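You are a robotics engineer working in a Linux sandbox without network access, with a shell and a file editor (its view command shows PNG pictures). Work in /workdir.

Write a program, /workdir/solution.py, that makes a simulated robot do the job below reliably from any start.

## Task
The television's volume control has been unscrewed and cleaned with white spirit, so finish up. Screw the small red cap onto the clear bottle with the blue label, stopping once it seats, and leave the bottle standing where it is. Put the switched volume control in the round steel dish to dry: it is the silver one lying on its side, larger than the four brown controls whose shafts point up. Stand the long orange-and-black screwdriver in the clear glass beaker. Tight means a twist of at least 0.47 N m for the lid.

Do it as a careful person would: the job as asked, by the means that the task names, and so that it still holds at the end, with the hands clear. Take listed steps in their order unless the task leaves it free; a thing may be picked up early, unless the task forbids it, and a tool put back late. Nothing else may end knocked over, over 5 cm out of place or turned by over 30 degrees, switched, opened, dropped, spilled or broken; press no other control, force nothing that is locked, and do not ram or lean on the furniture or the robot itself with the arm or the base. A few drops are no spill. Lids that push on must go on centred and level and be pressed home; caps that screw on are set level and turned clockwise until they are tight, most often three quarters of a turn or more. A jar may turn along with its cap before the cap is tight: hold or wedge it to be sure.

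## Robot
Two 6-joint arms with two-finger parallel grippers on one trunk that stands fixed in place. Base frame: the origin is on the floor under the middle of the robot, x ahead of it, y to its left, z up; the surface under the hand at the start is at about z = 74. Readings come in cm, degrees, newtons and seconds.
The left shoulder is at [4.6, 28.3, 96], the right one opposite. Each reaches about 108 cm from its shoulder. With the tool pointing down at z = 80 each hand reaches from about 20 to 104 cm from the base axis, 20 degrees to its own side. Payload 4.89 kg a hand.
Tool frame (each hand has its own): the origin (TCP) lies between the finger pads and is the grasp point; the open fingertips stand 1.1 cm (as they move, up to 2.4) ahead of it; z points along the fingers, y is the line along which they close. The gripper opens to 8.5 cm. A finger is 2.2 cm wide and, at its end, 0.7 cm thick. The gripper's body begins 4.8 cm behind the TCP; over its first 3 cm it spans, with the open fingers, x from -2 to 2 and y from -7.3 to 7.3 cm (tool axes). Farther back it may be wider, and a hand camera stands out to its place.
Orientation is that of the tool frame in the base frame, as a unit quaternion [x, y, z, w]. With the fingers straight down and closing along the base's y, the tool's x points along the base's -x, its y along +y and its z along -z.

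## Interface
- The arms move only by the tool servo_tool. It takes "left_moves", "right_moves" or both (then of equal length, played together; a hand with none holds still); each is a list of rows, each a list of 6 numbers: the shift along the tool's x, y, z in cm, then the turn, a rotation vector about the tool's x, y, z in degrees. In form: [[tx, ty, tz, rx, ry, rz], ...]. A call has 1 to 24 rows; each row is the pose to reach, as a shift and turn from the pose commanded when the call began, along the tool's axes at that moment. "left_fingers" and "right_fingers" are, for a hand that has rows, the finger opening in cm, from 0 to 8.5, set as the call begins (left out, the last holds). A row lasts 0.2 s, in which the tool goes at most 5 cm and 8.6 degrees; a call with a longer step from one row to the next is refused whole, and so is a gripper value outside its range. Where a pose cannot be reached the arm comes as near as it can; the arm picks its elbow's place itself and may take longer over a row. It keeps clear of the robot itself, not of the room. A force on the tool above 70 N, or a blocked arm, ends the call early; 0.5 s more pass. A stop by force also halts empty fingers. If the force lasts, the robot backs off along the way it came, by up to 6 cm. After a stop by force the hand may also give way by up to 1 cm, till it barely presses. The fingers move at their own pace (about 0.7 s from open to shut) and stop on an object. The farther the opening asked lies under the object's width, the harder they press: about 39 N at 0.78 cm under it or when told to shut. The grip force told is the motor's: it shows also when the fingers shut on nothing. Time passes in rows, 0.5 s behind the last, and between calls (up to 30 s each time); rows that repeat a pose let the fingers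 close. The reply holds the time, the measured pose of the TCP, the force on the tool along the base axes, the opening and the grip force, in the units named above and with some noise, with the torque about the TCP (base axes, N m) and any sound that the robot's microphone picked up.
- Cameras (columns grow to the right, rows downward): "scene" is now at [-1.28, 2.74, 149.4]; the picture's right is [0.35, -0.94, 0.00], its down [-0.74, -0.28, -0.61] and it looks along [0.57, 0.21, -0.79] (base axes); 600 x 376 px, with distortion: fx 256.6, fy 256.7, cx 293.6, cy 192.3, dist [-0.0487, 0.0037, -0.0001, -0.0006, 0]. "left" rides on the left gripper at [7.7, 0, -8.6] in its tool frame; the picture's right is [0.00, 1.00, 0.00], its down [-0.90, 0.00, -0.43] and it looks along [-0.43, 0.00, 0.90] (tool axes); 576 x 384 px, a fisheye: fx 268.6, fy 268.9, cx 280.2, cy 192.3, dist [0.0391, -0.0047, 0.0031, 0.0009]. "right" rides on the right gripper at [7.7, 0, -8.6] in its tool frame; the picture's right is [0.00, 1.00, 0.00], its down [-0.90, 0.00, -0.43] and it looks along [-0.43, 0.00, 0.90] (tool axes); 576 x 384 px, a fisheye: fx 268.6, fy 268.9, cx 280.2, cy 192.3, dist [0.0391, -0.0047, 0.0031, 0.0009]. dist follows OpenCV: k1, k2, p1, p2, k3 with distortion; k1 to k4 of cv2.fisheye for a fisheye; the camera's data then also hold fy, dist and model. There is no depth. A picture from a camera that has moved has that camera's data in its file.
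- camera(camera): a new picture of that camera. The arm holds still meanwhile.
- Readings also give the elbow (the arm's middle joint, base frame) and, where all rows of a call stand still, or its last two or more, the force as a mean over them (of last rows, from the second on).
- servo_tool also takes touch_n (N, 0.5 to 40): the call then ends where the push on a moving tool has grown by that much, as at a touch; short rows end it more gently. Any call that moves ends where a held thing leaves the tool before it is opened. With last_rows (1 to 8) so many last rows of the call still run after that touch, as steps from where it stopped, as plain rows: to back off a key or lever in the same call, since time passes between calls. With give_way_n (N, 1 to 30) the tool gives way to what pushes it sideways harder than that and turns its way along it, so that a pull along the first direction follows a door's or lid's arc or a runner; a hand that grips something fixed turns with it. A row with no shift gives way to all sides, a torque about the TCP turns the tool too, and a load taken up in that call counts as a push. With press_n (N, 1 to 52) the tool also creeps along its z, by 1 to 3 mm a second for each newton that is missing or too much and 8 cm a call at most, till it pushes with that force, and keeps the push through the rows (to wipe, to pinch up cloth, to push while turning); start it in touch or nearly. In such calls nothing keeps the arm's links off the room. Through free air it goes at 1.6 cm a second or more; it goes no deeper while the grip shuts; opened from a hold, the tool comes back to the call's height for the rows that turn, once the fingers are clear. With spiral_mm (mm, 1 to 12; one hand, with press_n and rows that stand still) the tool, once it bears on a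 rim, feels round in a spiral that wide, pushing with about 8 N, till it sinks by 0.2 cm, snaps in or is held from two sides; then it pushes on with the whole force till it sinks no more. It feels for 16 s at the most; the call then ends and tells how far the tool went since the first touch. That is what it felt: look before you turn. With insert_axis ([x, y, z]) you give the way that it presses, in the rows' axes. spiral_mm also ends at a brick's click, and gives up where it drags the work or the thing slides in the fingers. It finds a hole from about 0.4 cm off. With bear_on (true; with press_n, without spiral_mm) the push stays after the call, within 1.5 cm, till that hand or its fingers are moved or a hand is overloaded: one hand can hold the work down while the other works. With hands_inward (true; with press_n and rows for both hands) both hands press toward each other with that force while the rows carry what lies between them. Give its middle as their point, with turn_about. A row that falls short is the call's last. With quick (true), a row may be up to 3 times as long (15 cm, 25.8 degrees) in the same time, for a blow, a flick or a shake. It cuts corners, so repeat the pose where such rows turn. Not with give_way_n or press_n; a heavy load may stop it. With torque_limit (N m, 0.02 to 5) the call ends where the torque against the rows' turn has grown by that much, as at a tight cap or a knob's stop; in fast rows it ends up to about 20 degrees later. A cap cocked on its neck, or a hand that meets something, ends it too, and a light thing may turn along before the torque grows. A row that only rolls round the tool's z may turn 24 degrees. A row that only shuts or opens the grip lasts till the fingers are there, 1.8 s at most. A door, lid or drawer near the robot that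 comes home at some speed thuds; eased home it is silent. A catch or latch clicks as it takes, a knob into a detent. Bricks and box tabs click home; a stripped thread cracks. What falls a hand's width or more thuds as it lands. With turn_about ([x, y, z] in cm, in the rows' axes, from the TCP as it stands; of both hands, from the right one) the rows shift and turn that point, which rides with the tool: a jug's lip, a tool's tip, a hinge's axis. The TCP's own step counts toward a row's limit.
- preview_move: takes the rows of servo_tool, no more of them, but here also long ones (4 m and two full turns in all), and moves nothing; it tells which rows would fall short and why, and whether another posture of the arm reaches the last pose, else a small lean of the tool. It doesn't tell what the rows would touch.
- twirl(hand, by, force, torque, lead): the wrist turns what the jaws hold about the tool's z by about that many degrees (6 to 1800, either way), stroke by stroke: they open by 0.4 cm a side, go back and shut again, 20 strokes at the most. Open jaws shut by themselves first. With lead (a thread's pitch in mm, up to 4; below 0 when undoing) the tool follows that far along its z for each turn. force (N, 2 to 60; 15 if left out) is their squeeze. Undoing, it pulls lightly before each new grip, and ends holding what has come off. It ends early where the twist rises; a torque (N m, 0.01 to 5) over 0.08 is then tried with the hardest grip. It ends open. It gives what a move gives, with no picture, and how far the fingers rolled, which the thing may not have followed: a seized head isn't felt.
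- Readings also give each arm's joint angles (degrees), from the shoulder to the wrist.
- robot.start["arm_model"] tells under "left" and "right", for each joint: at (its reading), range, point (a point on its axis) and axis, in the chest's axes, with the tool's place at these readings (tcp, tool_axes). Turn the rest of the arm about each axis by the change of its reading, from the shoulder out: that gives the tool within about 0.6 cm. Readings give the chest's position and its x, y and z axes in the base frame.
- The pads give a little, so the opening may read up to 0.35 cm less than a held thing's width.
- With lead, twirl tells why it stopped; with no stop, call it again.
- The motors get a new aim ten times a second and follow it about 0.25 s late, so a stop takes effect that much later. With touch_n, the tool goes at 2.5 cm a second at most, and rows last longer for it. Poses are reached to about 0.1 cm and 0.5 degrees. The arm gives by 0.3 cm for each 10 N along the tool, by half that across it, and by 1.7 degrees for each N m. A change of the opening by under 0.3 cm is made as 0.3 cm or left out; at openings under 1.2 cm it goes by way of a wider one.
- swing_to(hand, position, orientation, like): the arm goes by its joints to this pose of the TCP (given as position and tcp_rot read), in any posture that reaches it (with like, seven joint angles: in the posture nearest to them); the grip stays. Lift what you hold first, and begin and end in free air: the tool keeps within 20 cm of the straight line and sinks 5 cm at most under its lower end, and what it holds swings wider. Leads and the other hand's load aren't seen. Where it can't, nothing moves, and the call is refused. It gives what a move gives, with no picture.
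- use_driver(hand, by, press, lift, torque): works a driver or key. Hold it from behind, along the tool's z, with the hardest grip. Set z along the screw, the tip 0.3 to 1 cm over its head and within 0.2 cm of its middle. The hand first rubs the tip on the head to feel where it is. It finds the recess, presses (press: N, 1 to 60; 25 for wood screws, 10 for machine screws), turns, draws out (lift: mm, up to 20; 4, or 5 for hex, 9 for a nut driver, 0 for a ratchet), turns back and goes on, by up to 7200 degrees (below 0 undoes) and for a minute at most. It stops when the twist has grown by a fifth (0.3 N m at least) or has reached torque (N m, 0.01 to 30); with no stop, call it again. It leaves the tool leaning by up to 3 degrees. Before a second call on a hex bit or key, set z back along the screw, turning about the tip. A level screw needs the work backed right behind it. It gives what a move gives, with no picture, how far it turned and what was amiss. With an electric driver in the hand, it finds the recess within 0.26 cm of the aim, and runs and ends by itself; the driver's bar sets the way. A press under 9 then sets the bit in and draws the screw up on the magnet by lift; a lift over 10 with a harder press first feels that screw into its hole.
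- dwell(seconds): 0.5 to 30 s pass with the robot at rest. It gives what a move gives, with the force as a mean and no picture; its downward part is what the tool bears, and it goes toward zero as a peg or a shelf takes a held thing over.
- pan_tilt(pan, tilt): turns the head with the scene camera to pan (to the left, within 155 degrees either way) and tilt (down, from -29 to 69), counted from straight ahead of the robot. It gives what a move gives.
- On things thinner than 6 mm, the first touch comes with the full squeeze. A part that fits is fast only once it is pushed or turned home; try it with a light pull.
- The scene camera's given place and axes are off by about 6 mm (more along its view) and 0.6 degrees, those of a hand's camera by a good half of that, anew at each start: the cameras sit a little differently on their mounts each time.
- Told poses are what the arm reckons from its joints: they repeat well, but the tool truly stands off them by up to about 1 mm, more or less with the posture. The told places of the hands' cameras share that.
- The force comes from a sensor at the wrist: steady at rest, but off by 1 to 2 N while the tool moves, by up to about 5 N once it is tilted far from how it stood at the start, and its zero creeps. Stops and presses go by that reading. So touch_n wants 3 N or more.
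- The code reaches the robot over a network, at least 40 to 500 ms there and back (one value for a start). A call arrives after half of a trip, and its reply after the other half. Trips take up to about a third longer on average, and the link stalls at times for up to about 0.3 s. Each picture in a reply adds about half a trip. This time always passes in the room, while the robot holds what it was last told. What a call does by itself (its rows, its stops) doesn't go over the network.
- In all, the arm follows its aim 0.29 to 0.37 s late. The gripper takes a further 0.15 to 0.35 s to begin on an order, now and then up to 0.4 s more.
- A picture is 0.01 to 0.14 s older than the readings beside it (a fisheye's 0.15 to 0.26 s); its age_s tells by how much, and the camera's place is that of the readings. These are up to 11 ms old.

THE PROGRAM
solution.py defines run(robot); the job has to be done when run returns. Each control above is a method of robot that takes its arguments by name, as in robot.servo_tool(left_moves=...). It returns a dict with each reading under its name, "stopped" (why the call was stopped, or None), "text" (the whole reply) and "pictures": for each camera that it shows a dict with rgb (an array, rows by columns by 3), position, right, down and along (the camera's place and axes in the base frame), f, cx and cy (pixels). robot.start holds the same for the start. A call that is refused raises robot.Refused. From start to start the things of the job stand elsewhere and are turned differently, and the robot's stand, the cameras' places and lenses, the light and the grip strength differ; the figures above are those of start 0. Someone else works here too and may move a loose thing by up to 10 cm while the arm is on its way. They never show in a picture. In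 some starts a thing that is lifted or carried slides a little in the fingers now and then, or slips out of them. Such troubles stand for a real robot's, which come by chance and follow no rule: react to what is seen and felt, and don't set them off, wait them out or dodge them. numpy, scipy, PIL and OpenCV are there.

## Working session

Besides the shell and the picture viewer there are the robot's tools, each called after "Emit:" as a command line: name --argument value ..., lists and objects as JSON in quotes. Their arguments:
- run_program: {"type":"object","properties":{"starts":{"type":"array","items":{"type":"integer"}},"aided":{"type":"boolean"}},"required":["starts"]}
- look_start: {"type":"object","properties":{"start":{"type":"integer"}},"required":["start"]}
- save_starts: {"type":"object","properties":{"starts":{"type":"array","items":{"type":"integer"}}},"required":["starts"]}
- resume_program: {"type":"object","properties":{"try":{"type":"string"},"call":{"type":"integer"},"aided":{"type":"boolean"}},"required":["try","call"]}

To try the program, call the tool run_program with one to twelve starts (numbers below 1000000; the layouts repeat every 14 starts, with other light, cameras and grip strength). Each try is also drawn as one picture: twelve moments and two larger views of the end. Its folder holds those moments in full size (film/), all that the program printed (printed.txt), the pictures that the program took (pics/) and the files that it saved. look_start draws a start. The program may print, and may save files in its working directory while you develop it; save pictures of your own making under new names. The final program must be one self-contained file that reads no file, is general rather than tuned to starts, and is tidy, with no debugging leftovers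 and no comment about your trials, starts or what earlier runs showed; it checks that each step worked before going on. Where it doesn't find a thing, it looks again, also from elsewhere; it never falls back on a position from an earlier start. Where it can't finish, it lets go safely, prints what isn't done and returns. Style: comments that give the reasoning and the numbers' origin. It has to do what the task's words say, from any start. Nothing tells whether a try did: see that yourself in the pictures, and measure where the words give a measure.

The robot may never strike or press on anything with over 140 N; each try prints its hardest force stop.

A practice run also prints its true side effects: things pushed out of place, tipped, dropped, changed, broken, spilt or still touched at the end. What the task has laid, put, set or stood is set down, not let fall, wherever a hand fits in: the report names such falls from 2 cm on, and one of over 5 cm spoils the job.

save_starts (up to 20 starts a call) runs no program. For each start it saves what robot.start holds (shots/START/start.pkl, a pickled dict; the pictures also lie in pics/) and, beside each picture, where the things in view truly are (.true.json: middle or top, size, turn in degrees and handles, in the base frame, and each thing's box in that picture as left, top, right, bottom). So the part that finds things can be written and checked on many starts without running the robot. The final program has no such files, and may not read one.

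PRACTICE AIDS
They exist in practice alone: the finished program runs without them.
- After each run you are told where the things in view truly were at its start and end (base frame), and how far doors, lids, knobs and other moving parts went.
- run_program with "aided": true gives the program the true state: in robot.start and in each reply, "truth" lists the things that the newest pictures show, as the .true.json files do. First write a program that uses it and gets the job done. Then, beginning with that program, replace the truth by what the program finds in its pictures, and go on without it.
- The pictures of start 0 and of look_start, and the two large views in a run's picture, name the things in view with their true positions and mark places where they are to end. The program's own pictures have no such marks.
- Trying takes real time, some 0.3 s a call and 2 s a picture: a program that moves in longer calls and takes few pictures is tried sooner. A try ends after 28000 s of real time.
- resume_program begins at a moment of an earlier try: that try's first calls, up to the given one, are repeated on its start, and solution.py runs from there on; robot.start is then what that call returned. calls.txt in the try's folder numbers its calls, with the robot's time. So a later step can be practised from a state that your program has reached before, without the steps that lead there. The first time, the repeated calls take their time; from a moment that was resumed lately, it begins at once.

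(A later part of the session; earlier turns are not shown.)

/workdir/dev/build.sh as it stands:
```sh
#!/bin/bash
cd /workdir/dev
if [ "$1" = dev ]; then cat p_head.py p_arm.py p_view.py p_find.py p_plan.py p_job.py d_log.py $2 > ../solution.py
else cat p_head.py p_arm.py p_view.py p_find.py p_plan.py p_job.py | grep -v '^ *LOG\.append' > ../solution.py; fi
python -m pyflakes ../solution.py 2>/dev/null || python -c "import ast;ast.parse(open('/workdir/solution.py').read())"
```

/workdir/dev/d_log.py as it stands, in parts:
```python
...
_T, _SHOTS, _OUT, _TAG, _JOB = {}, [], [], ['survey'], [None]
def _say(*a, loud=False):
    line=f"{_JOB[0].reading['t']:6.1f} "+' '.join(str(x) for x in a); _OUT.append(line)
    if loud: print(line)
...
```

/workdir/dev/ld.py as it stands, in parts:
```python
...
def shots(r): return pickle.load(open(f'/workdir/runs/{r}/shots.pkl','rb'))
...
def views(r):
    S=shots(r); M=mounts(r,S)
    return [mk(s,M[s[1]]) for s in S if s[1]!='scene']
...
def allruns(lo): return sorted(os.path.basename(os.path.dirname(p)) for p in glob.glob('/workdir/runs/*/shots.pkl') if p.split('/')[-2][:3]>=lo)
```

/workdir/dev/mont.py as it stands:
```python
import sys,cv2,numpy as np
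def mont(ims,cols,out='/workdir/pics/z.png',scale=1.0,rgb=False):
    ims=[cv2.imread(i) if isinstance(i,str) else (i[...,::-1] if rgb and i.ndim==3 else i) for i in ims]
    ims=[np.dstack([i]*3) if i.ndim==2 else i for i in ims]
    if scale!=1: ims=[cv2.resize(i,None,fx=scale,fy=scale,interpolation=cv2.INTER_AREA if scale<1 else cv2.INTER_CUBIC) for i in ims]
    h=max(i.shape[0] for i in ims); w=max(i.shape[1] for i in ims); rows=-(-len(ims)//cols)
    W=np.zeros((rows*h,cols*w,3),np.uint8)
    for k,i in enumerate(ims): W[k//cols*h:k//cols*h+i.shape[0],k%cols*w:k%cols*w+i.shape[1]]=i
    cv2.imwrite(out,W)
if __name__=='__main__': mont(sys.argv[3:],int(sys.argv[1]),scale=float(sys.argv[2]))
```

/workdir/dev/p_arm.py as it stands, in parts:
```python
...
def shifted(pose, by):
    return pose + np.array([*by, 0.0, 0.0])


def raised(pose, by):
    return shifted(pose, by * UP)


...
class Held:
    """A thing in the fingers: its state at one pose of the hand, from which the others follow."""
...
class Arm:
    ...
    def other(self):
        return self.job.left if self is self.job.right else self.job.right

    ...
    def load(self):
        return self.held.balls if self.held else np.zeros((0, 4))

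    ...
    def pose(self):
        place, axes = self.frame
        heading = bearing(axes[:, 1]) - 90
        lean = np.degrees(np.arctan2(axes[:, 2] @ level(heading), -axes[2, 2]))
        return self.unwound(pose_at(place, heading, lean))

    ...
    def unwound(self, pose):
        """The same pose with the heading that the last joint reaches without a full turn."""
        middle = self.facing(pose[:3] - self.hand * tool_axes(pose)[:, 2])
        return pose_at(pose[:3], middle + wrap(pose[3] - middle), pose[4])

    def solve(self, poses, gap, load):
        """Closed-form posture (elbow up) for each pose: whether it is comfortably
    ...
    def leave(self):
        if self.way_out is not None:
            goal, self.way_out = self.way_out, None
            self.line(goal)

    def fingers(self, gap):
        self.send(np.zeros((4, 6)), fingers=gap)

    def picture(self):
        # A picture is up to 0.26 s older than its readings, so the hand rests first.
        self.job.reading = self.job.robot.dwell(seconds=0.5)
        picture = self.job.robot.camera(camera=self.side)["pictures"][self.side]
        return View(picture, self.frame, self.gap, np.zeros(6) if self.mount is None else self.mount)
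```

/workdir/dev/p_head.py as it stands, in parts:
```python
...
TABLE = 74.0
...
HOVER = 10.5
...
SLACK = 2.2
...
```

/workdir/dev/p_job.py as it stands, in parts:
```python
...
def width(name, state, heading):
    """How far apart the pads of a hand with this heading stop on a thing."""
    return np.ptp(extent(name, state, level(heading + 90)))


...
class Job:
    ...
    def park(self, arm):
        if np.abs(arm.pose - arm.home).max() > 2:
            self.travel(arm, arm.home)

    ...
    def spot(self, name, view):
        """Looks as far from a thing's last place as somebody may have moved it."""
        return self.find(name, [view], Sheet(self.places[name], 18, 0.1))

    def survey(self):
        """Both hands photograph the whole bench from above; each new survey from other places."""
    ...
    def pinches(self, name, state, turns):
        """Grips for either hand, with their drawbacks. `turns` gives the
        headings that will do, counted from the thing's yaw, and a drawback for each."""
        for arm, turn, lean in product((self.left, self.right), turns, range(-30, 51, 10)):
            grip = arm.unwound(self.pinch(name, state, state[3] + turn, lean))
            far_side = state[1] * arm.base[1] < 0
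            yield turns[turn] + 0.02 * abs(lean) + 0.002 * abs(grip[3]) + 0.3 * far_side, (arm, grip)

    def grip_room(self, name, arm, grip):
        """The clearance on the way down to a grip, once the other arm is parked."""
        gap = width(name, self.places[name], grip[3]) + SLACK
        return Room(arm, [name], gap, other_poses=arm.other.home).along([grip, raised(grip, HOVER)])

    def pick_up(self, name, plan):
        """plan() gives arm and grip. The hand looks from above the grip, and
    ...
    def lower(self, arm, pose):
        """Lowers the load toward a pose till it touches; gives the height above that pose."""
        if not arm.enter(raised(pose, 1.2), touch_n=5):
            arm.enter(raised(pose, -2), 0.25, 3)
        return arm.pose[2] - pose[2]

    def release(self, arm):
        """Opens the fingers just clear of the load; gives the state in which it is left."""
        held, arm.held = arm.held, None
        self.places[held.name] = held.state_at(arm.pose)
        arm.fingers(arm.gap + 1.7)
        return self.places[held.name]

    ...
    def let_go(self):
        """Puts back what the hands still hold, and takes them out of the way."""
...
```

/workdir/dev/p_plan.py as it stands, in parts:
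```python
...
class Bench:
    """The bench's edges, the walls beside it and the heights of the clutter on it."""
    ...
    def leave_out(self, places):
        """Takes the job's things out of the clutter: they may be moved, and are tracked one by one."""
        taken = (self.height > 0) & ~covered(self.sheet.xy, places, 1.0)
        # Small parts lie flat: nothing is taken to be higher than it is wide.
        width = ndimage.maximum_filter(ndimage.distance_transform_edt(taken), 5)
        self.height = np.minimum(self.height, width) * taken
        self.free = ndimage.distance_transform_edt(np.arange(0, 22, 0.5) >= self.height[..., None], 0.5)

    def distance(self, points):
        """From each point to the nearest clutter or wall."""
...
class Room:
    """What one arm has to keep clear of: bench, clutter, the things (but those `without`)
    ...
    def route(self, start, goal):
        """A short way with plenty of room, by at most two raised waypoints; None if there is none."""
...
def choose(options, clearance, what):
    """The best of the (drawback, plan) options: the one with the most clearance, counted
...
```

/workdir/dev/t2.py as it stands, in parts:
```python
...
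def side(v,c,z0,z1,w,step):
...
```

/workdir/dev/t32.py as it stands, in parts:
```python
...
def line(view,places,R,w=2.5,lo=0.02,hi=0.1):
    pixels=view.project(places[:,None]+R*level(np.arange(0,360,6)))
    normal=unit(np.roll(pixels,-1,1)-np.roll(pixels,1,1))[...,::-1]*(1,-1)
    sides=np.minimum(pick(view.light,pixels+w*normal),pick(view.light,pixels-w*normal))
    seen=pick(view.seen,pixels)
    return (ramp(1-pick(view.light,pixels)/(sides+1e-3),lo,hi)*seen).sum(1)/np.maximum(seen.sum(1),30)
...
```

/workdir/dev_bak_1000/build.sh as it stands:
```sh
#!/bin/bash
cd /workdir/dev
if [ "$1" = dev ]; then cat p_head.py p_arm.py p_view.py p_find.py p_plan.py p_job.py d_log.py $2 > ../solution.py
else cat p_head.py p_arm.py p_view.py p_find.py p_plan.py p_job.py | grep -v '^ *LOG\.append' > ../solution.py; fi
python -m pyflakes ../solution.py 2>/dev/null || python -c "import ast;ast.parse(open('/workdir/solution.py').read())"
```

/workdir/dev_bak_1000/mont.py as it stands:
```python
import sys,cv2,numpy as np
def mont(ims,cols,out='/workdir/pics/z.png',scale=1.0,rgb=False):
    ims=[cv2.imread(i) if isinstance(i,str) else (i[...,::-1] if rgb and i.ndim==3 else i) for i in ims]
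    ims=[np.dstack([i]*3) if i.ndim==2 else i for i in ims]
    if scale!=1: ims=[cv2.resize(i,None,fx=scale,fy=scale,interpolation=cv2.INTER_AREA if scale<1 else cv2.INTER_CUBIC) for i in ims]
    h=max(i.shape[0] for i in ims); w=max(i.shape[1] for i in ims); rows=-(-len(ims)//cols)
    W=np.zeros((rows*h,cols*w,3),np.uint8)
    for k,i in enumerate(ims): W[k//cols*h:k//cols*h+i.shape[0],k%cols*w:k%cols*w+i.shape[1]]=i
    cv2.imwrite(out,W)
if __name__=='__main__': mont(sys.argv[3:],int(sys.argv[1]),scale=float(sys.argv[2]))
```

```bash
cd /workdir/dev; cat p_find.py
```

```text
# ---------------------------------------------------------------- finding the things

def outline(view, shape, state):
    """Points of the shape (own frame) on its visible outline, and their normals in the picture."""
    hulls = []
    for part in shape:
        pixels = view.project(placed(part, state))
        corners = cv2.convexHull(pixels.astype(np.float32), returnPoints=False)[:, 0]
        way = np.roll(pixels[corners], -1, axis=0) - pixels[corners]
        hulls.append((part[corners], pixels[corners], way, unit(way[:, ::-1] * (1, -1))))
    points, normals = [], []
    for index, (corners, _, way, outward) in enumerate(hulls):
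        length = np.append(0, np.cumsum(np.linalg.norm(way, axis=1)))
        at = np.interp(np.arange(0, length[-1], max(2.0, length[-1] / 80)), length, np.arange(len(length)))
        edge = at.astype(int) % len(corners)
        along = corners[edge] + (at % 1)[:, None] * (np.roll(corners, -1, axis=0) - corners)[edge]
        pixels = view.project(placed(along, state))
        keep = pick(view.seen, pixels - 2 * outward[edge]) > 0.99
        for _, others, _, facing in hulls[:index] + hulls[index + 1:]:
            keep &= ((pixels[:, None] - others) * facing).sum(2).max(1) > 1.0
        points.append(along[keep])
        normals.append(outward[edge][keep])
    return np.concatenate(points), np.concatenate(normals)


def fit_shape(views, shape, guess, spread, image="rgb"):
    """The state at which the shape's outline fits the pictures best, and the share of it that fits.
    `spread` says how far it may be from the guess: along its yaw, across, up, in yaw and in pitch."""
    guess, basis = np.array(guess, float), np.eye(5)
    basis[:2, :3] = level(guess[3] + np.array([0, 90]))

    def model(change):
        outlines = [(view, *outline(view, shape, guess + change @ basis)) for view in views]
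        return [(getattr(view, image), normals,
                 lambda c, view=view, points=points: view.project(placed(points, guess + c @ basis)))
                for view, points, normals in outlines]

    first = max(3.0, 0.5 * views[0].scale(guess))
    change, share = fit_edges(model, np.zeros(5), spread, (first, max(2.5, first / 2), 2.5, 2), 0.025)
    return guess + change @ basis, share


def edge_match(views, shape, state, shifts=((0, 0, 0),)):
    """How well edges in the pictures run along the shape's outline (1 at best), for each shift."""
    matches = [np.zeros((len(shifts), 0))]
    for view in views:
        points, normals = outline(view, shape, state)
        found = view.sample(view.edges, placed(points, state) + np.array(shifts)[:, None])
        matches.append((found * doubled(normals)).sum(2))
    matches = np.concatenate(matches, 1)
    # A few points of a mostly hidden outline prove little.
    return matches.sum(1) / max(matches.shape[1], 40)


def clearest(views, place, count):
    """The views that show this place best: unhidden, near and from above."""
    around = place[:3] + 2.5 * level(np.arange(0, 360, 45))
    worth = [view.sample(view.seen, around).mean() ** 3 * view.scale(place) * unit(view.place - place[:3])[2]
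             for view in views]
    return [views[i] for i in np.argsort(worth)[::-1][:count] if worth[i] >= 0.5 * max(worth)]


class Sheet:
    """A part of the bench as seen straight from above, put together from several views."""

    def __init__(self, middle, half, step):
        self.middle, self.step, self.low = middle[:2], step, np.subtract(middle[:2], half)
        lines = [np.arange(low, high, step) for low, high in zip(self.low, np.add(middle[:2], half))]
        self.xy = np.stack(np.meshgrid(*lines, indexing="ij"), -1)
        self.allowed = np.ones(self.xy.shape[:2], bool)

    def at(self, z):
        return np.dstack([self.xy, np.full(self.xy.shape[:2], z)])

    def layers(self, views, z):
        """For each view its pixels of the plane at this height, and their weight: steep views count most."""
        points = self.at(z)
        for view in views:
            pixels = view.project(points)
            yield view, pixels, pick(view.seen, pixels) * unit(view.place - points)[..., 2].clip(0) ** 4

    def means(self, views, z, *names):
        sums, total = 0, 0.001
        for view, pixels, weight in self.layers(views, z):
            sums = sums + weight * np.array([pick(getattr(view, name), pixels) for name in names])
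            total = total + weight
        return sums / total

    def most(self, views, z, name):
        return np.max([view.sample(getattr(view, name), self.at(z)) for view in views], axis=0)

    def spots(self, outer):
        steps = np.arange(-round(outer / self.step), round(outer / self.step) + 1) * self.step
        return np.stack(np.meshgrid(steps, steps), -1)

    def round_mean(self, image, inner, outer):
        """The mean over a ring about each place."""
        radius = np.linalg.norm(self.spots(outer), axis=-1)
        kernel = ((radius >= inner) & (radius <= outer)).astype(np.float32)
        return cv2.filter2D(image, -1, kernel / kernel.sum())

    def alone(self, views, z, inner, outer):
        """How much of a ring about each place is bare bench, of what is allowed and in view of it."""
        bare, seen = (self.round_mean(self.most(views, z, name) * self.allowed, inner, outer)
                      for name in ("bare", "seen"))
        return bare / np.maximum(seen, 0.5)

    def peaks(self, score, least, count):
        """The best allowed places, at least 2 cm apart."""
        top = self.allowed & (score >= least) & (score == ndimage.maximum_filter(score, int(4 / self.step)))
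        places = []
        for place in self.xy[top][np.argsort(-score[top])]:
            if all(apart(place, other) > 2 for other in places) and len(places) < count:
                places.append(place)
        return places

    def pick(self, image, points):
        return pick(image, ((points[..., :2] - self.low) / self.step)[..., ::-1])


def rim_score(views, sheet, radius, top):
    """For each place how well edges run along a level rim of this radius and height about it."""
    field, total = 0, 0.001
    for view, pixels, weight in sheet.layers(views, top):
        weight = cv2.erode(weight, np.ones((5, 5)))
        field, total = field + weight[..., None] * edge_field(pick(view.rgb, pixels)), total + weight
    spots = sheet.spots(radius + 0.6)
    ring = np.exp(-0.5 * ((np.linalg.norm(spots, axis=-1) - radius) / 0.16) ** 2)
    kernel = doubled(unit(spots)) * (ring / ring.sum())[..., None]
    votes = sum(cv2.filter2D(field[..., i] / total, -1, kernel[..., i]) for i in (0, 1))
    # The hand may hide up to half of the rim.
    return votes / np.maximum(cv2.filter2D(1 - 0.001 / total, -1, ring / ring.sum()), 0.5)


def find_dish(views, sheet):
    """A rim of the dish's size; it scores over 0.55, chance edges under 0.4."""
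    score = rim_score(views, sheet, DISH_RADIUS, DISH_TOP)
    LOG.append([round(float(sheet.pick(score, p)), 2) for p in sheet.peaks(score, 0, 2)])
    return next((np.array([*place, DISH_TOP, 0, 90]) for place in sheet.peaks(score, 0.45, 1)), None)


def find_beaker(views, sheet):
    """Of the glass only the rim shows well; it scores over 0.55."""
    score = rim_score(views, sheet, BEAKER_RADIUS, BEAKER_TOP)
    if len(views) > 1:
        # From afar, round things among the clutter score as much, but they are dark inside.
        score *= ramp(sheet.round_mean(sheet.means(views, BEAKER_TOP, "light")[0], 0, 3), 0.4, 0.85)
    else:
        # In one slanting picture the rim may score only 0.38 and chance edges up
        # to 0.5, so the last known place, the sheet's middle, is given the benefit.
        score += np.where(np.linalg.norm(sheet.xy - sheet.middle, axis=-1) < 1.5, 0.1, -0.05)
    LOG.append([round(float(sheet.pick(score, p)), 2) for p in sheet.peaks(score, 0, 2)])
    return next((np.array([*place, BEAKER_TOP, 0, 90]) for place in sheet.peaks(score, 0.47, 1)), None)


def band_colour(view, image, middles, radius, heights):
    """For upright round bands about these middles: the image's mean on the side that
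    faces the camera, and how much of that side is in view."""
    toward = bearing(view.place[:2] - middles)[..., None] + np.linspace(-80, 80, 17)
    points = np.dstack([middles, np.zeros(middles.shape[:2])])[:, :, None] + radius * level(toward)
    pixels = view.project(points[..., None, :] + np.outer(heights, UP))
    seen = pick(view.seen, pixels)
    return (pick(image, pixels) * seen).mean((2, 3)), seen.mean((2, 3))


def find_bottle(views, sheet):
    """The label's blue top edge and, above it, the red ring that the cap has left on the neck."""
    every = max(1, round(0.6 / sheet.step))
    middles, score = sheet.xy[::every, ::every], 1.0
    for name, radius, height in (("blue", BOTTLE_RADIUS, TABLE + 13.2), ("red", RING_RADIUS, RING)):
        found = [band_colour(view, cv2.GaussianBlur(getattr(view, name), (0, 0), 1.5), middles, radius, [height])
                 for view in views]
        colour, seen = np.sum(found, axis=0)
        score = score * np.sqrt(np.maximum(colour, 0) / (seen + 0.3))
    best = np.unravel_index(score.argmax(), score.shape)
    LOG.append([round(float(a), 2) for a in (score[best], score[np.linalg.norm(middles - middles[best], axis=-1) > 4].max())])
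    return np.array([*middles[best], BOTTLE_TOP, 0, 90]) if score[best] > 0.15 else None


def find_neck(view, near, cap):
    """The bottle's exact place from a close view of its red ring; the cap, red as well, is blanked out."""
    hull = cv2.convexHull(np.int32(view.project(placed(1.25 * CAP[0], cap))))
    shown = cv2.fillConvexPoly(np.ones_like(view.seen), hull, 0)
    for half, step, image in ((2.5, 0.1, view.red), (0.25, 0.015, view.redness)):
        middles = Sheet(near, half, step).xy
        score, _ = band_colour(view, image * shown, middles, RING_RADIUS, RING + np.array([-0.12, 0, 0.12]))
        near = middles[np.unravel_index(score.argmax(), score.shape)]
        LOG.append(round(float(score.max()), 2))
        if image is view.red and score.max() < 0.45:
            return None
    return np.array([*near, BOTTLE_TOP, 0, 90])


def find_cap(views, sheet):
    """The cap upright, upside down or on its side."""
    red, = sheet.means(views, TABLE + 1.4, "red")
    for place in sheet.peaks(sheet.round_mean(red, 0, 1.8), 0.35, 3):
        best = clearest(views, at_height(place, TABLE + 1), 2)
        state, share = fit_shape(best, CAP, (*place, TABLE + CAP_HEIGHT / 2, 0, 90), (1, 1, 0, 0, 0), "not_red")
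        # A cap on its side fits as one on end by 0.4 at most, and as it lies by 0.8.
        for yaw in range(0, 360, 45) if share < 0.6 else ():
            lying, fit = fit_shape(best, CAP, (*place, TABLE + CAP_RADIUS, yaw, 0), (1, 1, 0, 45, 0), "not_red")
            if fit - 0.15 > share:
                state, share = lying, fit - 0.15
        LOG.append(round(share, 2))
        if share > 0.4:
            # The top is at least 1.3 times as red as its blurred edge, the inside of the mouth at most 1.06.
            inside, edge = (np.median(best[0].sample(best[0].redness, placed(lathe([(CAP_HEIGHT / 2, r)]), state)))
                            for r in (1.05, 1.55))
            LOG.append(round(float(inside / edge), 2))
            return state if inside > 1.18 * edge else state * (1, 1, 1, 1, -1)
    return None


def find_screwdriver(views, sheet):
    """Orange neck, black grip and orange butt in a row, with light bench on both sides."""
    orange, light = sheet.means(views, TABLE + 1.8, "orange", "light")
    options = []
    for neck in sheet.peaks(sheet.round_mean(orange, 0, 1.0) - sheet.round_mean(orange, 2.2, 3), 0.15, 10):
        for yaw in range(0, 360, 5):
            state = np.array([*(neck - 4.5 * level(yaw)[:2]), TABLE + 1.5, yaw, -DRIVER_SLOPE])

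            def mean(image, xs, ys):
                return sheet.pick(image, placed(list(product(xs, ys, [0])), state)).mean()

            beside = np.mean([mean(light, (-2, 0, 2), [y]) for y in (-2.9, 2.9)])
            dark = np.clip(beside - mean(light, (-1.8, 0, 1.8), (-0.6, 0.6)), 0, 1)
            options.append((dark * mean(orange, (-4, -3.5), (-0.9, 0, 0.9)), state))
    options.sort(key=lambda option: -option[0])
    if not options or options[0][0] < 0.1:
        LOG.append(options[0][0] if options else None)
        return None
    # Neck and butt look alike: the shaft's outline tells which end is which.
    state = options[0][1]
    turned = np.array([*placed([0.8, 0, 0], state)[:2], state[2], state[3] + 180, state[4]])
    best = clearest(views, state, 2)
    fits = [fit_shape(best, SCREWDRIVER, guess + (0, 0, 0, turn, 0), (1, 1, 0, 8, 0))[0]
            for guess in (state, turned) for turn in (-3, 0, 3)]
    matches = [edge_match(best, SCREWDRIVER, fit)[0] for fit in fits]
    LOG.append([round(float(a), 2) for a in (options[0][0], max([o[0] for o in options if apart(o[1], state) > 4], default=0), max(matches[:3]), max(matches[3:]))])
    return fits[np.argmax(matches)] if max(matches) > 0.5 else None


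def match_control(views, place, reach, rests):
    """The control's best fit within reach of this place on a floor: edge match, state and rest."""
    steps = np.arange(-reach, reach + 0.01, 0.15 + 0.03 * reach)
    shifts = np.array([(x, y, 0, 0, 0) for x, y in product(steps, steps) if np.hypot(x, y) <= reach])
    fits = []
    for rest in rests:
        shape = [Rotation.from_rotvec(rest.tipped, degrees=True).apply(part) for part in CONTROL]
        states = np.array([(*place + rest.height * UP, yaw, rest.pitch) for yaw in range(0, 360, 12)])
        matches = np.array([edge_match(views, shape, state, shifts[:, :3]) for state in states])
        state, _ = fit_shape(views, shape, states[matches.max(1).argmax()] + shifts[matches.max(0).argmax()],
                             (0.3, 0.3, 0, 6, 0))
        fits.append((edge_match(views, shape, state)[0], state, rest))
    LOG.append(np.round([f[0] for f in fits], 2)) if len(rests) > 1 else None
    return max(fits, key=lambda fit: fit[0])


# The control is worth 0.25 or more, other lumps up to 0.15.
CONTROL_WORTH = 0.17


def rank_controls(views, sheet, rests):
    """Lumps of the control's size, as (worth, state), the likeliest first: the control
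    has its outline, shaft and all, and lies by itself, while the brown ones stand in a bunch."""
    z = TABLE + 1.2
    red, orange = sheet.means(views, z, "red", "orange")
    solid = sheet.most(views, z, "seen") - sheet.most(views, z, "bare") - red - orange
    lump = sheet.round_mean(solid * sheet.allowed, 0, 1.7) * sheet.alone(views, z, 3.2, 4.7)
    options = []
    for place in sheet.peaks(lump, 0.4, 6):
        place = at_height(place, TABLE)
        match, state, _ = match_control(clearest(views, place, 2), place, 1.2, rests)
        options.append((match * sheet.pick(lump, state) ** 3, state))
    options.sort(key=lambda option: -option[0])
    LOG.append([round(float(o[0]), 2) for o in options[:2]])
    return options


def find_control(views, sheet, rests, dish):
    """On a sheet that leaves out the clutter and the other things, or else in the dish."""
    for worth, state in rank_controls(views, sheet, rests):
        if worth > CONTROL_WORTH:
            return state
    if dish is None:
        return None
    floor = at_height(dish, DISH_FLOOR)
    match, state, _ = match_control(clearest(views, floor, 2), floor, 4.2, rests)
    LOG.append(("dish?", round(float(match), 2)))
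    return state if match > 0.38 else None


FINDERS = {"bottle": find_bottle, "dish": find_dish, "beaker": find_beaker, "cap": find_cap,
           "screwdriver": find_screwdriver}
```

```bash
cd /workdir/dev; grep -l "Job(" t*.py e*.py; cat t45.py | head -40; ls ../runs/026_start59 ../shots | head -40
```

```text
t11.py
e2.py
from ld import *
D=pickle.load(open('/tmp/c2.pkl','rb')); E=[]; ims=[]
for r,i,tag,t,pic,fr,gap,pl,ax in D:
    v=View(pic,fr,gap); v.place,v.axes=pl,ax
    o=rank_controls([v],Sheet(t,6,0.1))
    if not o: print(r,i,'none'); continue
    w,s=o[0]; e=np.array([(s-t)[:3]@level(t[3]),(s-t)[:3]@level(t[3]+90),wrap(s[3]-t[3])]); E.append(e)
    if np.hypot(*e[:2])>0.45 or abs(e[2])>6 or w<0.25:
        print(r,i,tag,round(w,2),e,round(np.linalg.norm(v.place-t[:3])),round(np.degrees(np.arccos(unit(v.place-t[:3])[2]))))
        im,f=crop(v,t,5,200); dots(im,f(v.project(placed(outline(v,CONTROL,s)[0],s)))); ims.append(im)
E=np.array(E); print(len(E),np.median(E,0),np.percentile(abs(E),[50,90,100],axis=0))
if ims: mont(ims,8,rgb=True)
../runs/026_start59:
calls.txt
film
film.png
log.txt
mount.pkl
pics
printed.txt
shots.pkl
solution.py

../shots:
0
1
10
11
12
13
14
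15
16
17
18
19
2
3
4
5
6
7
8
9
```

View /workdir/start0/pics/000_scene.png

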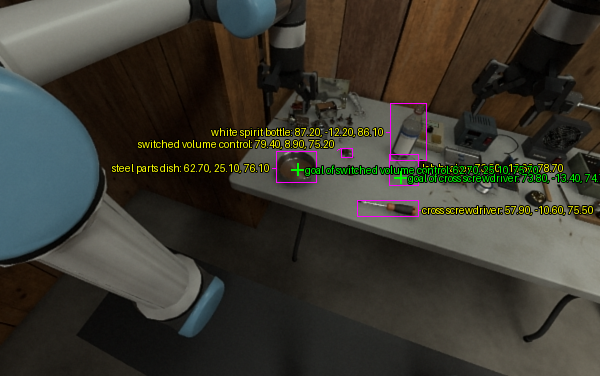

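```bash
cd /workdir/dev; cat >> ld.py <<'E'

class FakeRobot:
    def __init__(s,n): s.start=pickle.load(open(f'/workdir/shots/{n%14}/start.pkl','rb'))
def fakejob(r,i):
    """Job as it was at picture i (bench from the first survey)."""
    V=views(r); j=Job(FakeRobot(int(r.split('start')[1]))); j.bench=Bench(V[:8]); sv=[v for v in V if v.tag=='single_out_control'][0]
    j.places=dict(sv.places); j.bench.leave_out(j.places)
    first=[v for v in V if 'control' in v.places][0]
    j.places['control']=first.places['control']; j.bench.leave_out(j.places)
    j.places=dict(V[i].places); j.reading=V[i].rd; return j,V
def culprit(room,pose):
    good,b,rad=room.arm.solve(pose,room.gap,room.load); b=b[0]
    out=np.linalg.norm(b[:,None,:2]-room.posts[:,:2],axis=-1)-room.posts[:,2]; over=b[:,None,2]-room.posts[:,3]
    P=(np.hypot(np.maximum(out,0),np.maximum(over,0))+np.minimum(np.maximum(out,over),0)).min(1)-rad
    B=room.bench.distance(b)-rad; O=(cdist(b,room.other)-room.other_radii).min(1)-rad; T=np.where(rad>0.55,b[:,2]-TABLE,99)-rad
    return good[0],[(n,round(float(a.min()),1),int(a.argmin()),np.round(b[a.argmin()],0).tolist()) for n,a in (('post',P),('bench',B),('other',O),('table',T))]
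E
cat > t50.py <<'E'
from ld import *
j,V=fakejob('026_start59',32)
a=j.left; R=Room(a)
print(a.pose,a.home,j.right.pose,j.bench.front,j.bench.left)
print(culprit(R,a.pose)); print(culprit(R,a.home))
w=R.route(a.pose,a.unwound(a.home)); print(w)
E
python t50.py
```

```text
[ 91.06  26.03 105.99  10.04  14.86] [ 45.  32. 112.   0.   0.] [ 44.99 -31.84 111.95   0.11   0.  ] 44.0 43.5
(np.True_, [('post', 27.3, 24, [91.0, 20.0, 110.0]), ('bench', 3.2, 32, [76.0, 41.0, 127.0]), ('other', 52.9, 29, [74.0, 25.0, 127.0]), ('table', 33.9, 15, [89.0, 31.0, 110.0])])
(np.True_, [('post', 34.0, 18, [46.0, 27.0, 111.0]), ('bench', 20.9, 8, [50.0, 32.0, 122.0]), ('other', 48.5, 25, [45.0, 26.0, 120.0]), ('table', 40.0, 15, [45.0, 38.0, 116.0])])
None
```

```bash
cd /workdir/dev; cat > t51.py <<'E'
from ld import *
j,V=fakejob('026_start59',24)
j.places['control']=np.array([95.4,-5,75.2,0,0])
for k in ('cap',): j.places.pop(k,None)
print(j.places)
st=j.places['control']
for d,(arm,grip) in sorted(j.pinches('control',st,{0:0,180:0,90:2,270:2}),key=lambda o:(o[1][0].side,o[1][1][3],o[1][1][4])):
    gap=width('control',st,grip[3])+SLACK
    R=Room(arm,['control'],gap,other_poses=arm.other.home)
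    f=j.grip_room('control',arm,grip)
    g,c=culprit(R,grip); g2,c2=culprit(R,raised(grip,HOVER))
    if g: print(arm.side,grip[3:],round(d,2),round(f,2),g,min(c,key=lambda x:x[1]),g2,min(c2,key=lambda x:x[1]))
E
python t51.py; grep -n "grip the control" -B3 ../runs/014_start45/log.txt | cut -c1-160
```

```text
{'bottle': array([80.72, -6.64, 98.3 ,  0.  , 90.  ]), 'dish': array([59.6, 16.6, 78.2,  0. , 90. ]), 'beaker': array([ 66.2, -38.8,  83.3,   0. ,  90. ]), 'screwdriver': array([ 49.6 , -19.35,  75.5 , 402.25,  -4.3 ]), 'control': array([95.4, -5. , 75.2,  0. ,  0. ])}
left [-180.  -30.] 1.26 -3.87 True ('post', -3.9, 4, [83.0, -5.0, 98.0]) True ('post', 0.1, 8, [86.0, -5.0, 94.0])
left [ 0. 40.] 1.1 -5.16 True ('post', -5.2, 3, [82.0, -5.0, 92.0]) True ('post', -3.7, 6, [82.0, -5.0, 89.0])
left [ 0. 30.] 0.9 -3.87 True ('post', -3.9, 4, [83.0, -5.0, 98.0]) True ('post', -2.3, 6, [83.0, -5.0, 91.0])
left [ 0. 50.] 1.3 -5.79 True ('post', -5.8, 2, [82.0, -5.0, 87.0]) True ('post', -3.9, 6, [82.0, -5.0, 87.0])
right [-0. 50.] 1.0 -5.79 True ('post', -5.8, 2, [82.0, -5.0, 87.0]) True ('post', -3.9, 6, [82.0, -5.0, 87.0])
right [-0. 30.] 0.6 -4.24 True ('post', -4.2, 27, [78.0, -6.0, 95.0]) True ('post', -2.3, 6, [83.0, -5.0, 91.0])
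right [ 0. 20.] 0.4 -5.02 True ('post', -5.0, 27, [82.0, -6.0, 98.0]) True ('post', -1.3, 6, [84.0, -5.0, 93.0])
right [ 0. 40.] 0.8 -5.16 True ('post', -5.2, 3, [82.0, -5.0, 92.0]) True ('post', -3.7, 6, [82.0, -5.0, 89.0])
right [90. 50.] 3.18 -inf True ('table', 0.1, 6, [96.0, -18.0, 76.0]) False ('post', 4.8, 15, [91.0, -8.0, 89.0])
right [180. -20.] 0.76 -5.02 True ('post', -5.0, 27, [82.0, -6.0, 98.0]) True ('post', 1.6, 8, [87.0, -5.0, 95.0])
right [180. -30.] 0.96 -4.24 True ('post', -4.2, 27, [78.0, -6.0, 95.0]) True ('post', 0.1, 8, [86.0, -5.0, 94.0])
66- 258.2 > pick_up control
67- 264.3   pic14 right [95.  -5.3 87.1 74.1 30. ]
68- 264.3   find control [95.3 -5.  75.2  0.7  0. ] err [-0.07 -0.    0.  ] 1
69: 264.3       ('grip the control', -0.85) [(0.47, 0.6), (0.1, 0.37)]
```

```bash
cd /workdir/dev; cat > t52.py <<'E'
from ld import *
V=views('026_start59')
mont([V[8].picture['rgb'],V[24].picture['rgb'],V[3].picture['rgb'],V[6].picture['rgb']],2,rgb=True)
E
python t52.py
```

```text
(no output)
```

View /workdir/pics/z.png

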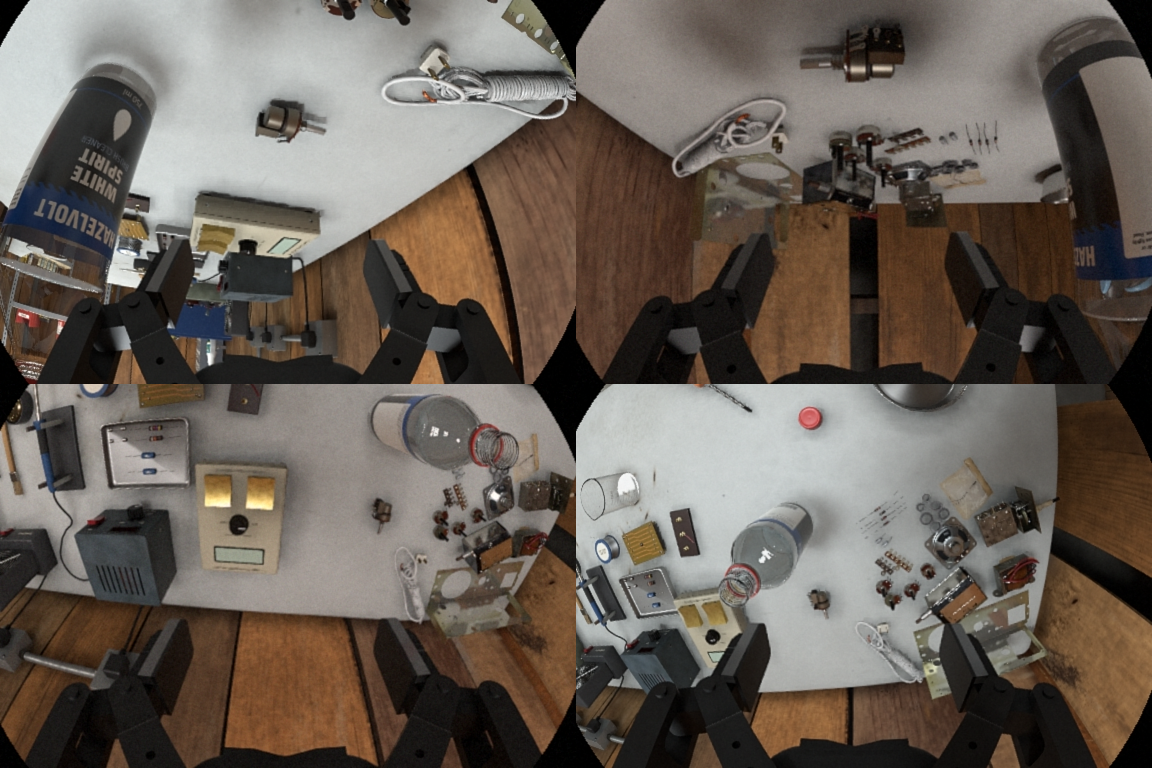

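```bash
cd /workdir/dev; cat > t53.py <<'E'
from ld import *
import json
N={'lid':'cap','white spirit bottle':'bottle','switched volume control':'control','steel parts dish':'dish','cross screwdriver':'screwdriver','lab beaker':'beaker'}
R={}
for r in allruns('022'):
    if r[:3] in('022','026'): R.setdefault(int(r.split('start')[1])%14,r)
print(R)
for k in sorted(R):
    S=shots(R[k]); T=S[8][4]
    print(k,' '.join(f"{n[:4]} {T[n]['centre'][0]:.0f},{T[n]['centre'][1]:.0f}"+(f"/{T[n]['yaw']:.0f}" if n in('control','screwdriver') else '') for n in ('control','bottle','cap','dish','beaker','screwdriver')))
j=Job(FakeRobot(3)); a=j.right; print(a.base,a.upper,a.fore,a.link,a.offset,a.hand)
print(j.robot.start['arm_model']['right']['range'])
E
python t53.py
```

```text
{2: '022_start44', 4: '022_start46', 8: '022_start50', 9: '022_start51', 10: '022_start52', 11: '022_start53', 12: '022_start54', 13: '022_start55', 0: '026_start56', 1: '026_start57', 3: '026_start59', 5: '026_start61', 6: '026_start62', 7: '026_start63'}
0 cont 79,9/-129 bott 87,-12 cap 70,5 dish 63,25 beak 74,-14 scre 58,-11/96
1 cont 97,4/-58 bott 88,-6 cap 70,10 dish 56,29 beak 69,-37 scre 62,-8/-73
2 cont 103,9/82 bott 89,-3 cap 70,10 dish 56,38 beak 73,2 scre 57,7/153
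3 cont 95,-5/0 bott 81,-6 cap 65,0 dish 60,17 beak 66,-39 scre 54,-16/42
4 cont 98,0/-108 bott 88,-16 cap 70,0 dish 60,27 beak 64,-32 scre 68,-18/177
5 cont 85,-1/95 bott 95,-2 cap 70,5 dish 59,28 beak 72,-34 scre 57,-15/47
6 cont 92,1/3 bott 81,-7 cap 70,5 dish 57,30 beak 54,-6 scre 58,-29/120
7 cont 80,6/35 bott 85,-9 cap 70,0 dish 67,31 beak 70,-12 scre 55,-23/-71
8 cont 94,3/155 bott 81,-10 cap 65,5 dish 60,24 beak 47,-33 scre 64,-34/67
9 cont 80,18/-2 bott 92,-2 cap 70,5 dish 56,28 beak 58,-22 scre 54,-2/121
10 cont 95,4/78 bott 80,-3 cap 75,5 dish 70,34 beak 71,-44 scre 61,-12/100
11 cont 86,5/-16 bott 89,-9 cap 75,5 dish 70,20 beak 66,-8 scre 68,-34/-177
12 cont 85,4/-27 bott 91,-8 cap 70,5 dish 59,37 beak 57,-20 scre 73,-3/0
13 cont 86,8/-126 bott 88,-5 cap 75,5 dish 64,20 beak 76,-4 scre 60,-12/38
[  6.   -42.    95.99] 42.49720049684023 39.20170415480295 9.99954608980774 13.395643074836919 24.206129999845206
[[-170.0, 170.0], [-95.0, 112.0], [0.0, 0.0], [2.0, 164.0], [-66.0, 273.0], [-170.0, 170.0], [-175.0, 175.0]]
```

```bash
cd /workdir/dev; cat > t54.py <<'E'
from ld import *
from multiprocessing import Pool
RR={2: '022_start44', 4: '022_start46', 8: '022_start50', 9: '022_start51', 10: '022_start52', 11: '022_start53', 12: '022_start54', 13: '022_start55', 0: '026_start56', 1: '026_start57', 3: '026_start59', 5: '026_start61', 6: '026_start62', 7: '026_start63'}
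def one(k):
    r=RR[k]; V=views(r); i=[n for n,v in enumerate(V) if v.tag=='pick_up control'][0]
    j,V=fakejob(r,i); st=j.places['control']; j.places.pop('cap',None); out=f'{k:2d} {np.round(st[[0,1,3]])} '
    for t in range(0,180,15):
        b=max((min(j.grip_room('control',arm,g),2.5),arm.side[0],g[4]) for d,(arm,g) in j.pinches('control',st,{t:0,t+180:0}))
        out+=f'{t}:{b[0]:.1f}{b[1]} '
    return out
if __name__=='__main__':
    for o in Pool(4).map(one,range(14)): print(o)
E
nproc; time python t54.py
```

```text
2
 0 [ 79.   9. 232.] 0:2.5r 15:2.5r 30:2.5r 45:2.5r 60:2.5r 75:2.5r 90:2.5r 105:2.5r 120:2.5r 135:2.5r 150:2.5r 165:2.5r 
 1 [ 97.   4. 303.] 0:2.5l 15:2.5l 30:2.5l 45:2.2l 60:1.4l 75:-0.8l 90:-3.6r 105:-5.7r 120:-3.0r 135:-infr 150:-infr 165:2.5l 
 2 [103.   9.  83.] 0:-infr 15:-infr 30:-1.5l 45:-1.4l 60:1.2l 75:1.3l 90:1.0l 105:0.3l 120:-3.2l 135:-infr 150:-infr 165:-infr 
 3 [95. -5.  0.] 0:-3.9l 15:-3.6r 30:-1.7r 45:1.2r 60:2.4r 75:2.5r 90:0.1r 105:-1.8l 120:2.5l 135:2.5l 150:1.7l 165:-0.9l 
 4 [ 98.   0. 253.] 0:-5.4r 15:-infr 30:-0.8l 45:0.3l 60:0.4l 75:0.4l 90:0.8l 105:0.9l 120:1.4l 135:1.6r 150:-1.2r 165:-2.0r 
 5 [85. -1. 96.] 0:2.2l 15:2.5r 30:2.5r 45:2.5r 60:2.5r 75:2.5r 90:2.5r 105:2.5r 120:2.5r 135:2.5r 150:2.5r 165:1.3r 
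 6 [92.  1.  3.] 0:1.9l 15:0.1l 30:-4.3r 45:-3.9r 60:-0.8r 75:1.0r 90:2.5l 105:2.5l 120:2.5l 135:2.5l 150:2.5l 165:2.5l 
 7 [80.  5. 36.] 0:2.5r 15:2.5r 30:2.5r 45:2.3r 60:1.2r 75:0.9r 90:1.5r 105:2.4r 120:2.5r 135:2.5r 150:2.5r 165:2.5r 
 8 [ 94.   3. 156.] 0:2.2l 15:2.5l 30:2.5l 45:2.5l 60:-1.1l 75:-4.1r 90:-3.3r 105:-1.0r 120:2.5l 135:2.5l 150:2.5l 165:2.5l 
 9 [80. 18. -0.] 0:2.5r 15:2.5r 30:2.5r 45:2.5r 60:1.9l 75:1.7r 90:0.5r 105:-0.2r 120:-0.3l 135:0.3l 150:1.1r 165:2.1r 
10 [95.  4. 86.] 0:0.4r 15:2.5l 30:2.5l 45:2.5l 60:2.5l 75:2.5l 90:2.5l 105:0.9l 120:-0.9l 135:-3.1r 150:0.3r 165:2.3r 
11 [ 86.   5. 345.] 0:2.5r 15:2.5r 30:2.5r 45:2.5r 60:2.5r 75:2.5r 90:2.5r 105:2.5l 120:2.5l 135:2.5l 150:2.5r 165:2.5r 
12 [ 85.   4. 333.] 0:2.5r 15:2.5r 30:2.5r 45:2.5r 60:2.5r 75:2.5l 90:2.5r 105:2.5r 120:2.5l 135:2.5l 150:2.5l 165:2.5r 
13 [ 86.   8. 236.] 0:2.5r 15:2.5r 30:2.5l 45:2.5l 60:2.4l 75:2.5l 90:2.5r 105:2.5r 120:2.5r 135:2.5r 150:2.5l 165:2.5r 
real	0m42.932s
user	1m17.801s
sys	0m4.303s
```

```bash
cd /workdir/dev; cat > x_skew.py <<'E'


def _skew(robot):
    job = Job(robot)
    job.survey()
    job.park(job.right)
    def tr():
        t=_T['control']; return [t['centre'],t['yaw'],t.get('tilt')]
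    for turn, lean in TRIALS:
        try:
            job.handled=False
            def plan():
                st=job.places['control']
                opts=[(d+abs(g[4]-lean)*0.2,(a,g)) for d,(a,g) in job.pinches('control',st,{turn:0,turn+180:0})]
                return choose(opts,lambda p:job.grip_room('control',*p),'grip')
            seen={}
            def grasp(arm,name):
                seen['before']=tr(); seen['exp']=width(name, job.places[name], arm.pose[3])
                arm.fingers(0); seen['gap']=arm.gap; arm.picture(); seen['shut']=tr(); seen['pose']=np.round(arm.pose[3:])
                arm.held = Held(name, job.places.pop(name), arm.pose)
            job.grasp=grasp
            arm=job.pick_up('control',plan)
            src=arm.held.source
            arm.line(shifted(arm.pose,(-5,0,-4)),2.5); arm.line(shifted(arm.pose,(5,0,0)),2.5)
            arm.picture(); seen['up']=tr(); seen['gap2']=arm.gap; seen['rise']=round(arm.pose[2]-src[2],1)
            h=job.lower(arm,src); job.release(arm); arm.way_out=raised(src,HOVER); arm.leave()
            v=arm.picture(); seen['end']=tr(); job.spot('control',v)
            _say('SKEW',turn,lean,round(h,2),seen)
        except Trouble as e:
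            _say('SKEW',turn,lean,'TROUBLE',e,seen); job.let_go(); job.in_doubt=True; job.survey()
TRIALS=[(t,30) for t in (30,45,60,75,105,120,135,150)]+[(t,0) for t in (45,60,120,135)]
_run=_skew
E
./build.sh dev x_skew.py
```

```text
(no output)
```

Emit:
run_program --starts '[11,12]' --aided true

```text
start 11: the program ran to its end; ended at 651 s after 301 calls; force stops 0; side effects: none; picture: runs/027_start11/film.png
truly, at the start (base frame, cm): white spirit bottle middle [89.4, -9.1, 86.1], turned 90.0 degrees; switched volume control middle [86.3, 5.1, 75.2], turned -16.0 degrees; steel parts dish middle [70.3, 20.1, 76.1], turned 17.0 degrees; cross screwdriver middle [68.4, -34.1, 75.5], turned -177.0 degrees; lab beaker middle [66.4, -7.5, 78.7], turned -145.0 degrees
truly, at the end (base frame, cm): white spirit bottle middle [89.4, -9.1, 86.1], turned 90.0 degrees; switched volume control middle [69.1, -2.0, 75.2], turned -169.0 degrees; steel parts dish middle [70.3, 20.1, 76.1], turned 17.0 degrees; cross screwdriver middle [68.4, -34.1, 75.5], turned -177.0 degrees; lab beaker middle [66.7, -8.5, 78.7], turned -148.0 degrees
truly, parts that move: meter range dial turns from 0 (shut) to 180 (open) degrees: 0 at the start, 0 to 0 on the way, 0 at the end; temperature dial turns from 0 (shut) to 270 (open) degrees: 0 at the start, 0 to 0 on the way, 0 at the end; soldering station switch turns from 0 (shut) to 24 (open) degrees: -0 at the start, -0 to -0 on the way, -0 at the end; black tuning shaft turns from 0 (shut) to 270 (open) degrees: -0 at the start, -0 to -0 on the way, -0 at the end; nylon tuning sleeve turns from 0 (shut) to 300 (open) degrees: -0 at the start, -0 to -0 on the way, -0 at the end; volume shaft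 turns from 0 (shut) to 300 (open) degrees: 0 at the start, 0 to 0.6 on the way, -0 at the end; 1M control shaft turns from 0 (shut) to 280 (open) degrees: 0 at the start, 0 to 0 on the way, 0 at the end; 50K control shaft turns from 0 (shut) to 280 (open) degrees: 0 at the start, 0 to 0 on the way, 0 at the end
 650.6 end cpu 99 pics 75

start 12: the program ran to its end; ended at 445 s after 258 calls; force stops 0; side effects: none; picture: runs/027_start12/film.png
truly, at the start (base frame, cm): white spirit bottle middle [91.4, -8.4, 86.1], turned -58.0 degrees; switched volume control middle [84.7, 4.5, 75.2], turned -27.0 degrees; steel parts dish middle [59.1, 37.2, 76.1], turned -90.0 degrees; cross screwdriver middle [72.8, -3.4, 75.5], turned 0.0 degrees; lab beaker middle [56.9, -20.0, 78.7], turned -141.0 degrees; lid middle [70.0, 5.0, 75.1], turned -90.0 degrees; taped neon lamp packet middle [84.5, 28.1, 74.3], turned -90.0 degrees
truly, at the end (base frame, cm): white spirit bottle middle [91.4, -8.4, 86.1], turned -58.0 degrees; switched volume control middle [91.1, 2.1, 75.2], turned -41.0 degrees; steel parts dish middle [59.1, 37.2, 76.1], turned -90.0 degrees; cross screwdriver middle [72.8, -3.4, 75.5], turned 0.0 degrees; lab beaker middle [56.9, -20.0, 78.7], turned -141.0 degrees; volume shaft middle [93.7, 0.6, 75.2], turned to 0.3 degrees (shut 0.0, open 300.0); small electrolytic capacitor middle [90.8, 12.6, 74.3], turned -55.0 degrees; small electrolytic capacitor middle [91.6, 13.6, 74.3], turned -56.0 degrees; 1M control shaft middle [99.8, 11.7, 76.4], turned to 0.0 degrees (shut 0.0, open 280.0); orange-white-red resistor middle [85.7, 12.7, 74.2], turned -62.0 degrees; four-lug terminal strip middle [96.2, 12.4, 74.3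], turned -139.0 degrees; red-red-brown resistor middle [88.4, 13.8, 74.2], turned -62.0 degrees; brown-red-red resistor middle [87.5, 13.5, 74.2], turned -60.0 degrees; brown-black-brown resistor middle [86.6, 13.3, 74.2], turned -60.0 degrees; rotary potentiometer middle [99.5, 12.1, 74.9], turned 126.0 degrees; six-lug terminal strip middle [95.6, 15.0, 74.3], turned -135.0 degrees
truly, parts that move: volume shaft turns from 0 (shut) to 300 (open) degrees: 0 at the start, 0 to 0.8 on the way, 0.3 at the end; meter range dial turns from 0 (shut) to 180 (open) degrees: 0 at the start, 0 to 0 on the way, 0 at the end; temperature dial turns from 0 (shut) to 270 (open) degrees: 0 at the start, 0 to 0 on the way, 0 at the end; soldering station switch turns from 0 (shut) to 24 (open) degrees: -0 at the start, -0 to -0 on the way, -0 at the end; black tuning shaft turns from 0 (shut) to 270 (open) degrees: -0 at the start, -0 to -0 on the way, -0 at the end; nylon tuning sleeve turns from 0 (shut) to 300 (open) degrees: -0 at the start, -0 to -0 on the way, -0 at the end; 1M control shaft turns from 0 (shut) to 280 (open) degrees: 0 at the start, 0 to 0 on the way, 0 at the end; 50K control shaft turns from 0 (shut) to 280 (open) degrees: 0 at the start, 0 to 0 on the way, 0 at the end
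 444.4 end cpu 61 pics 57
```

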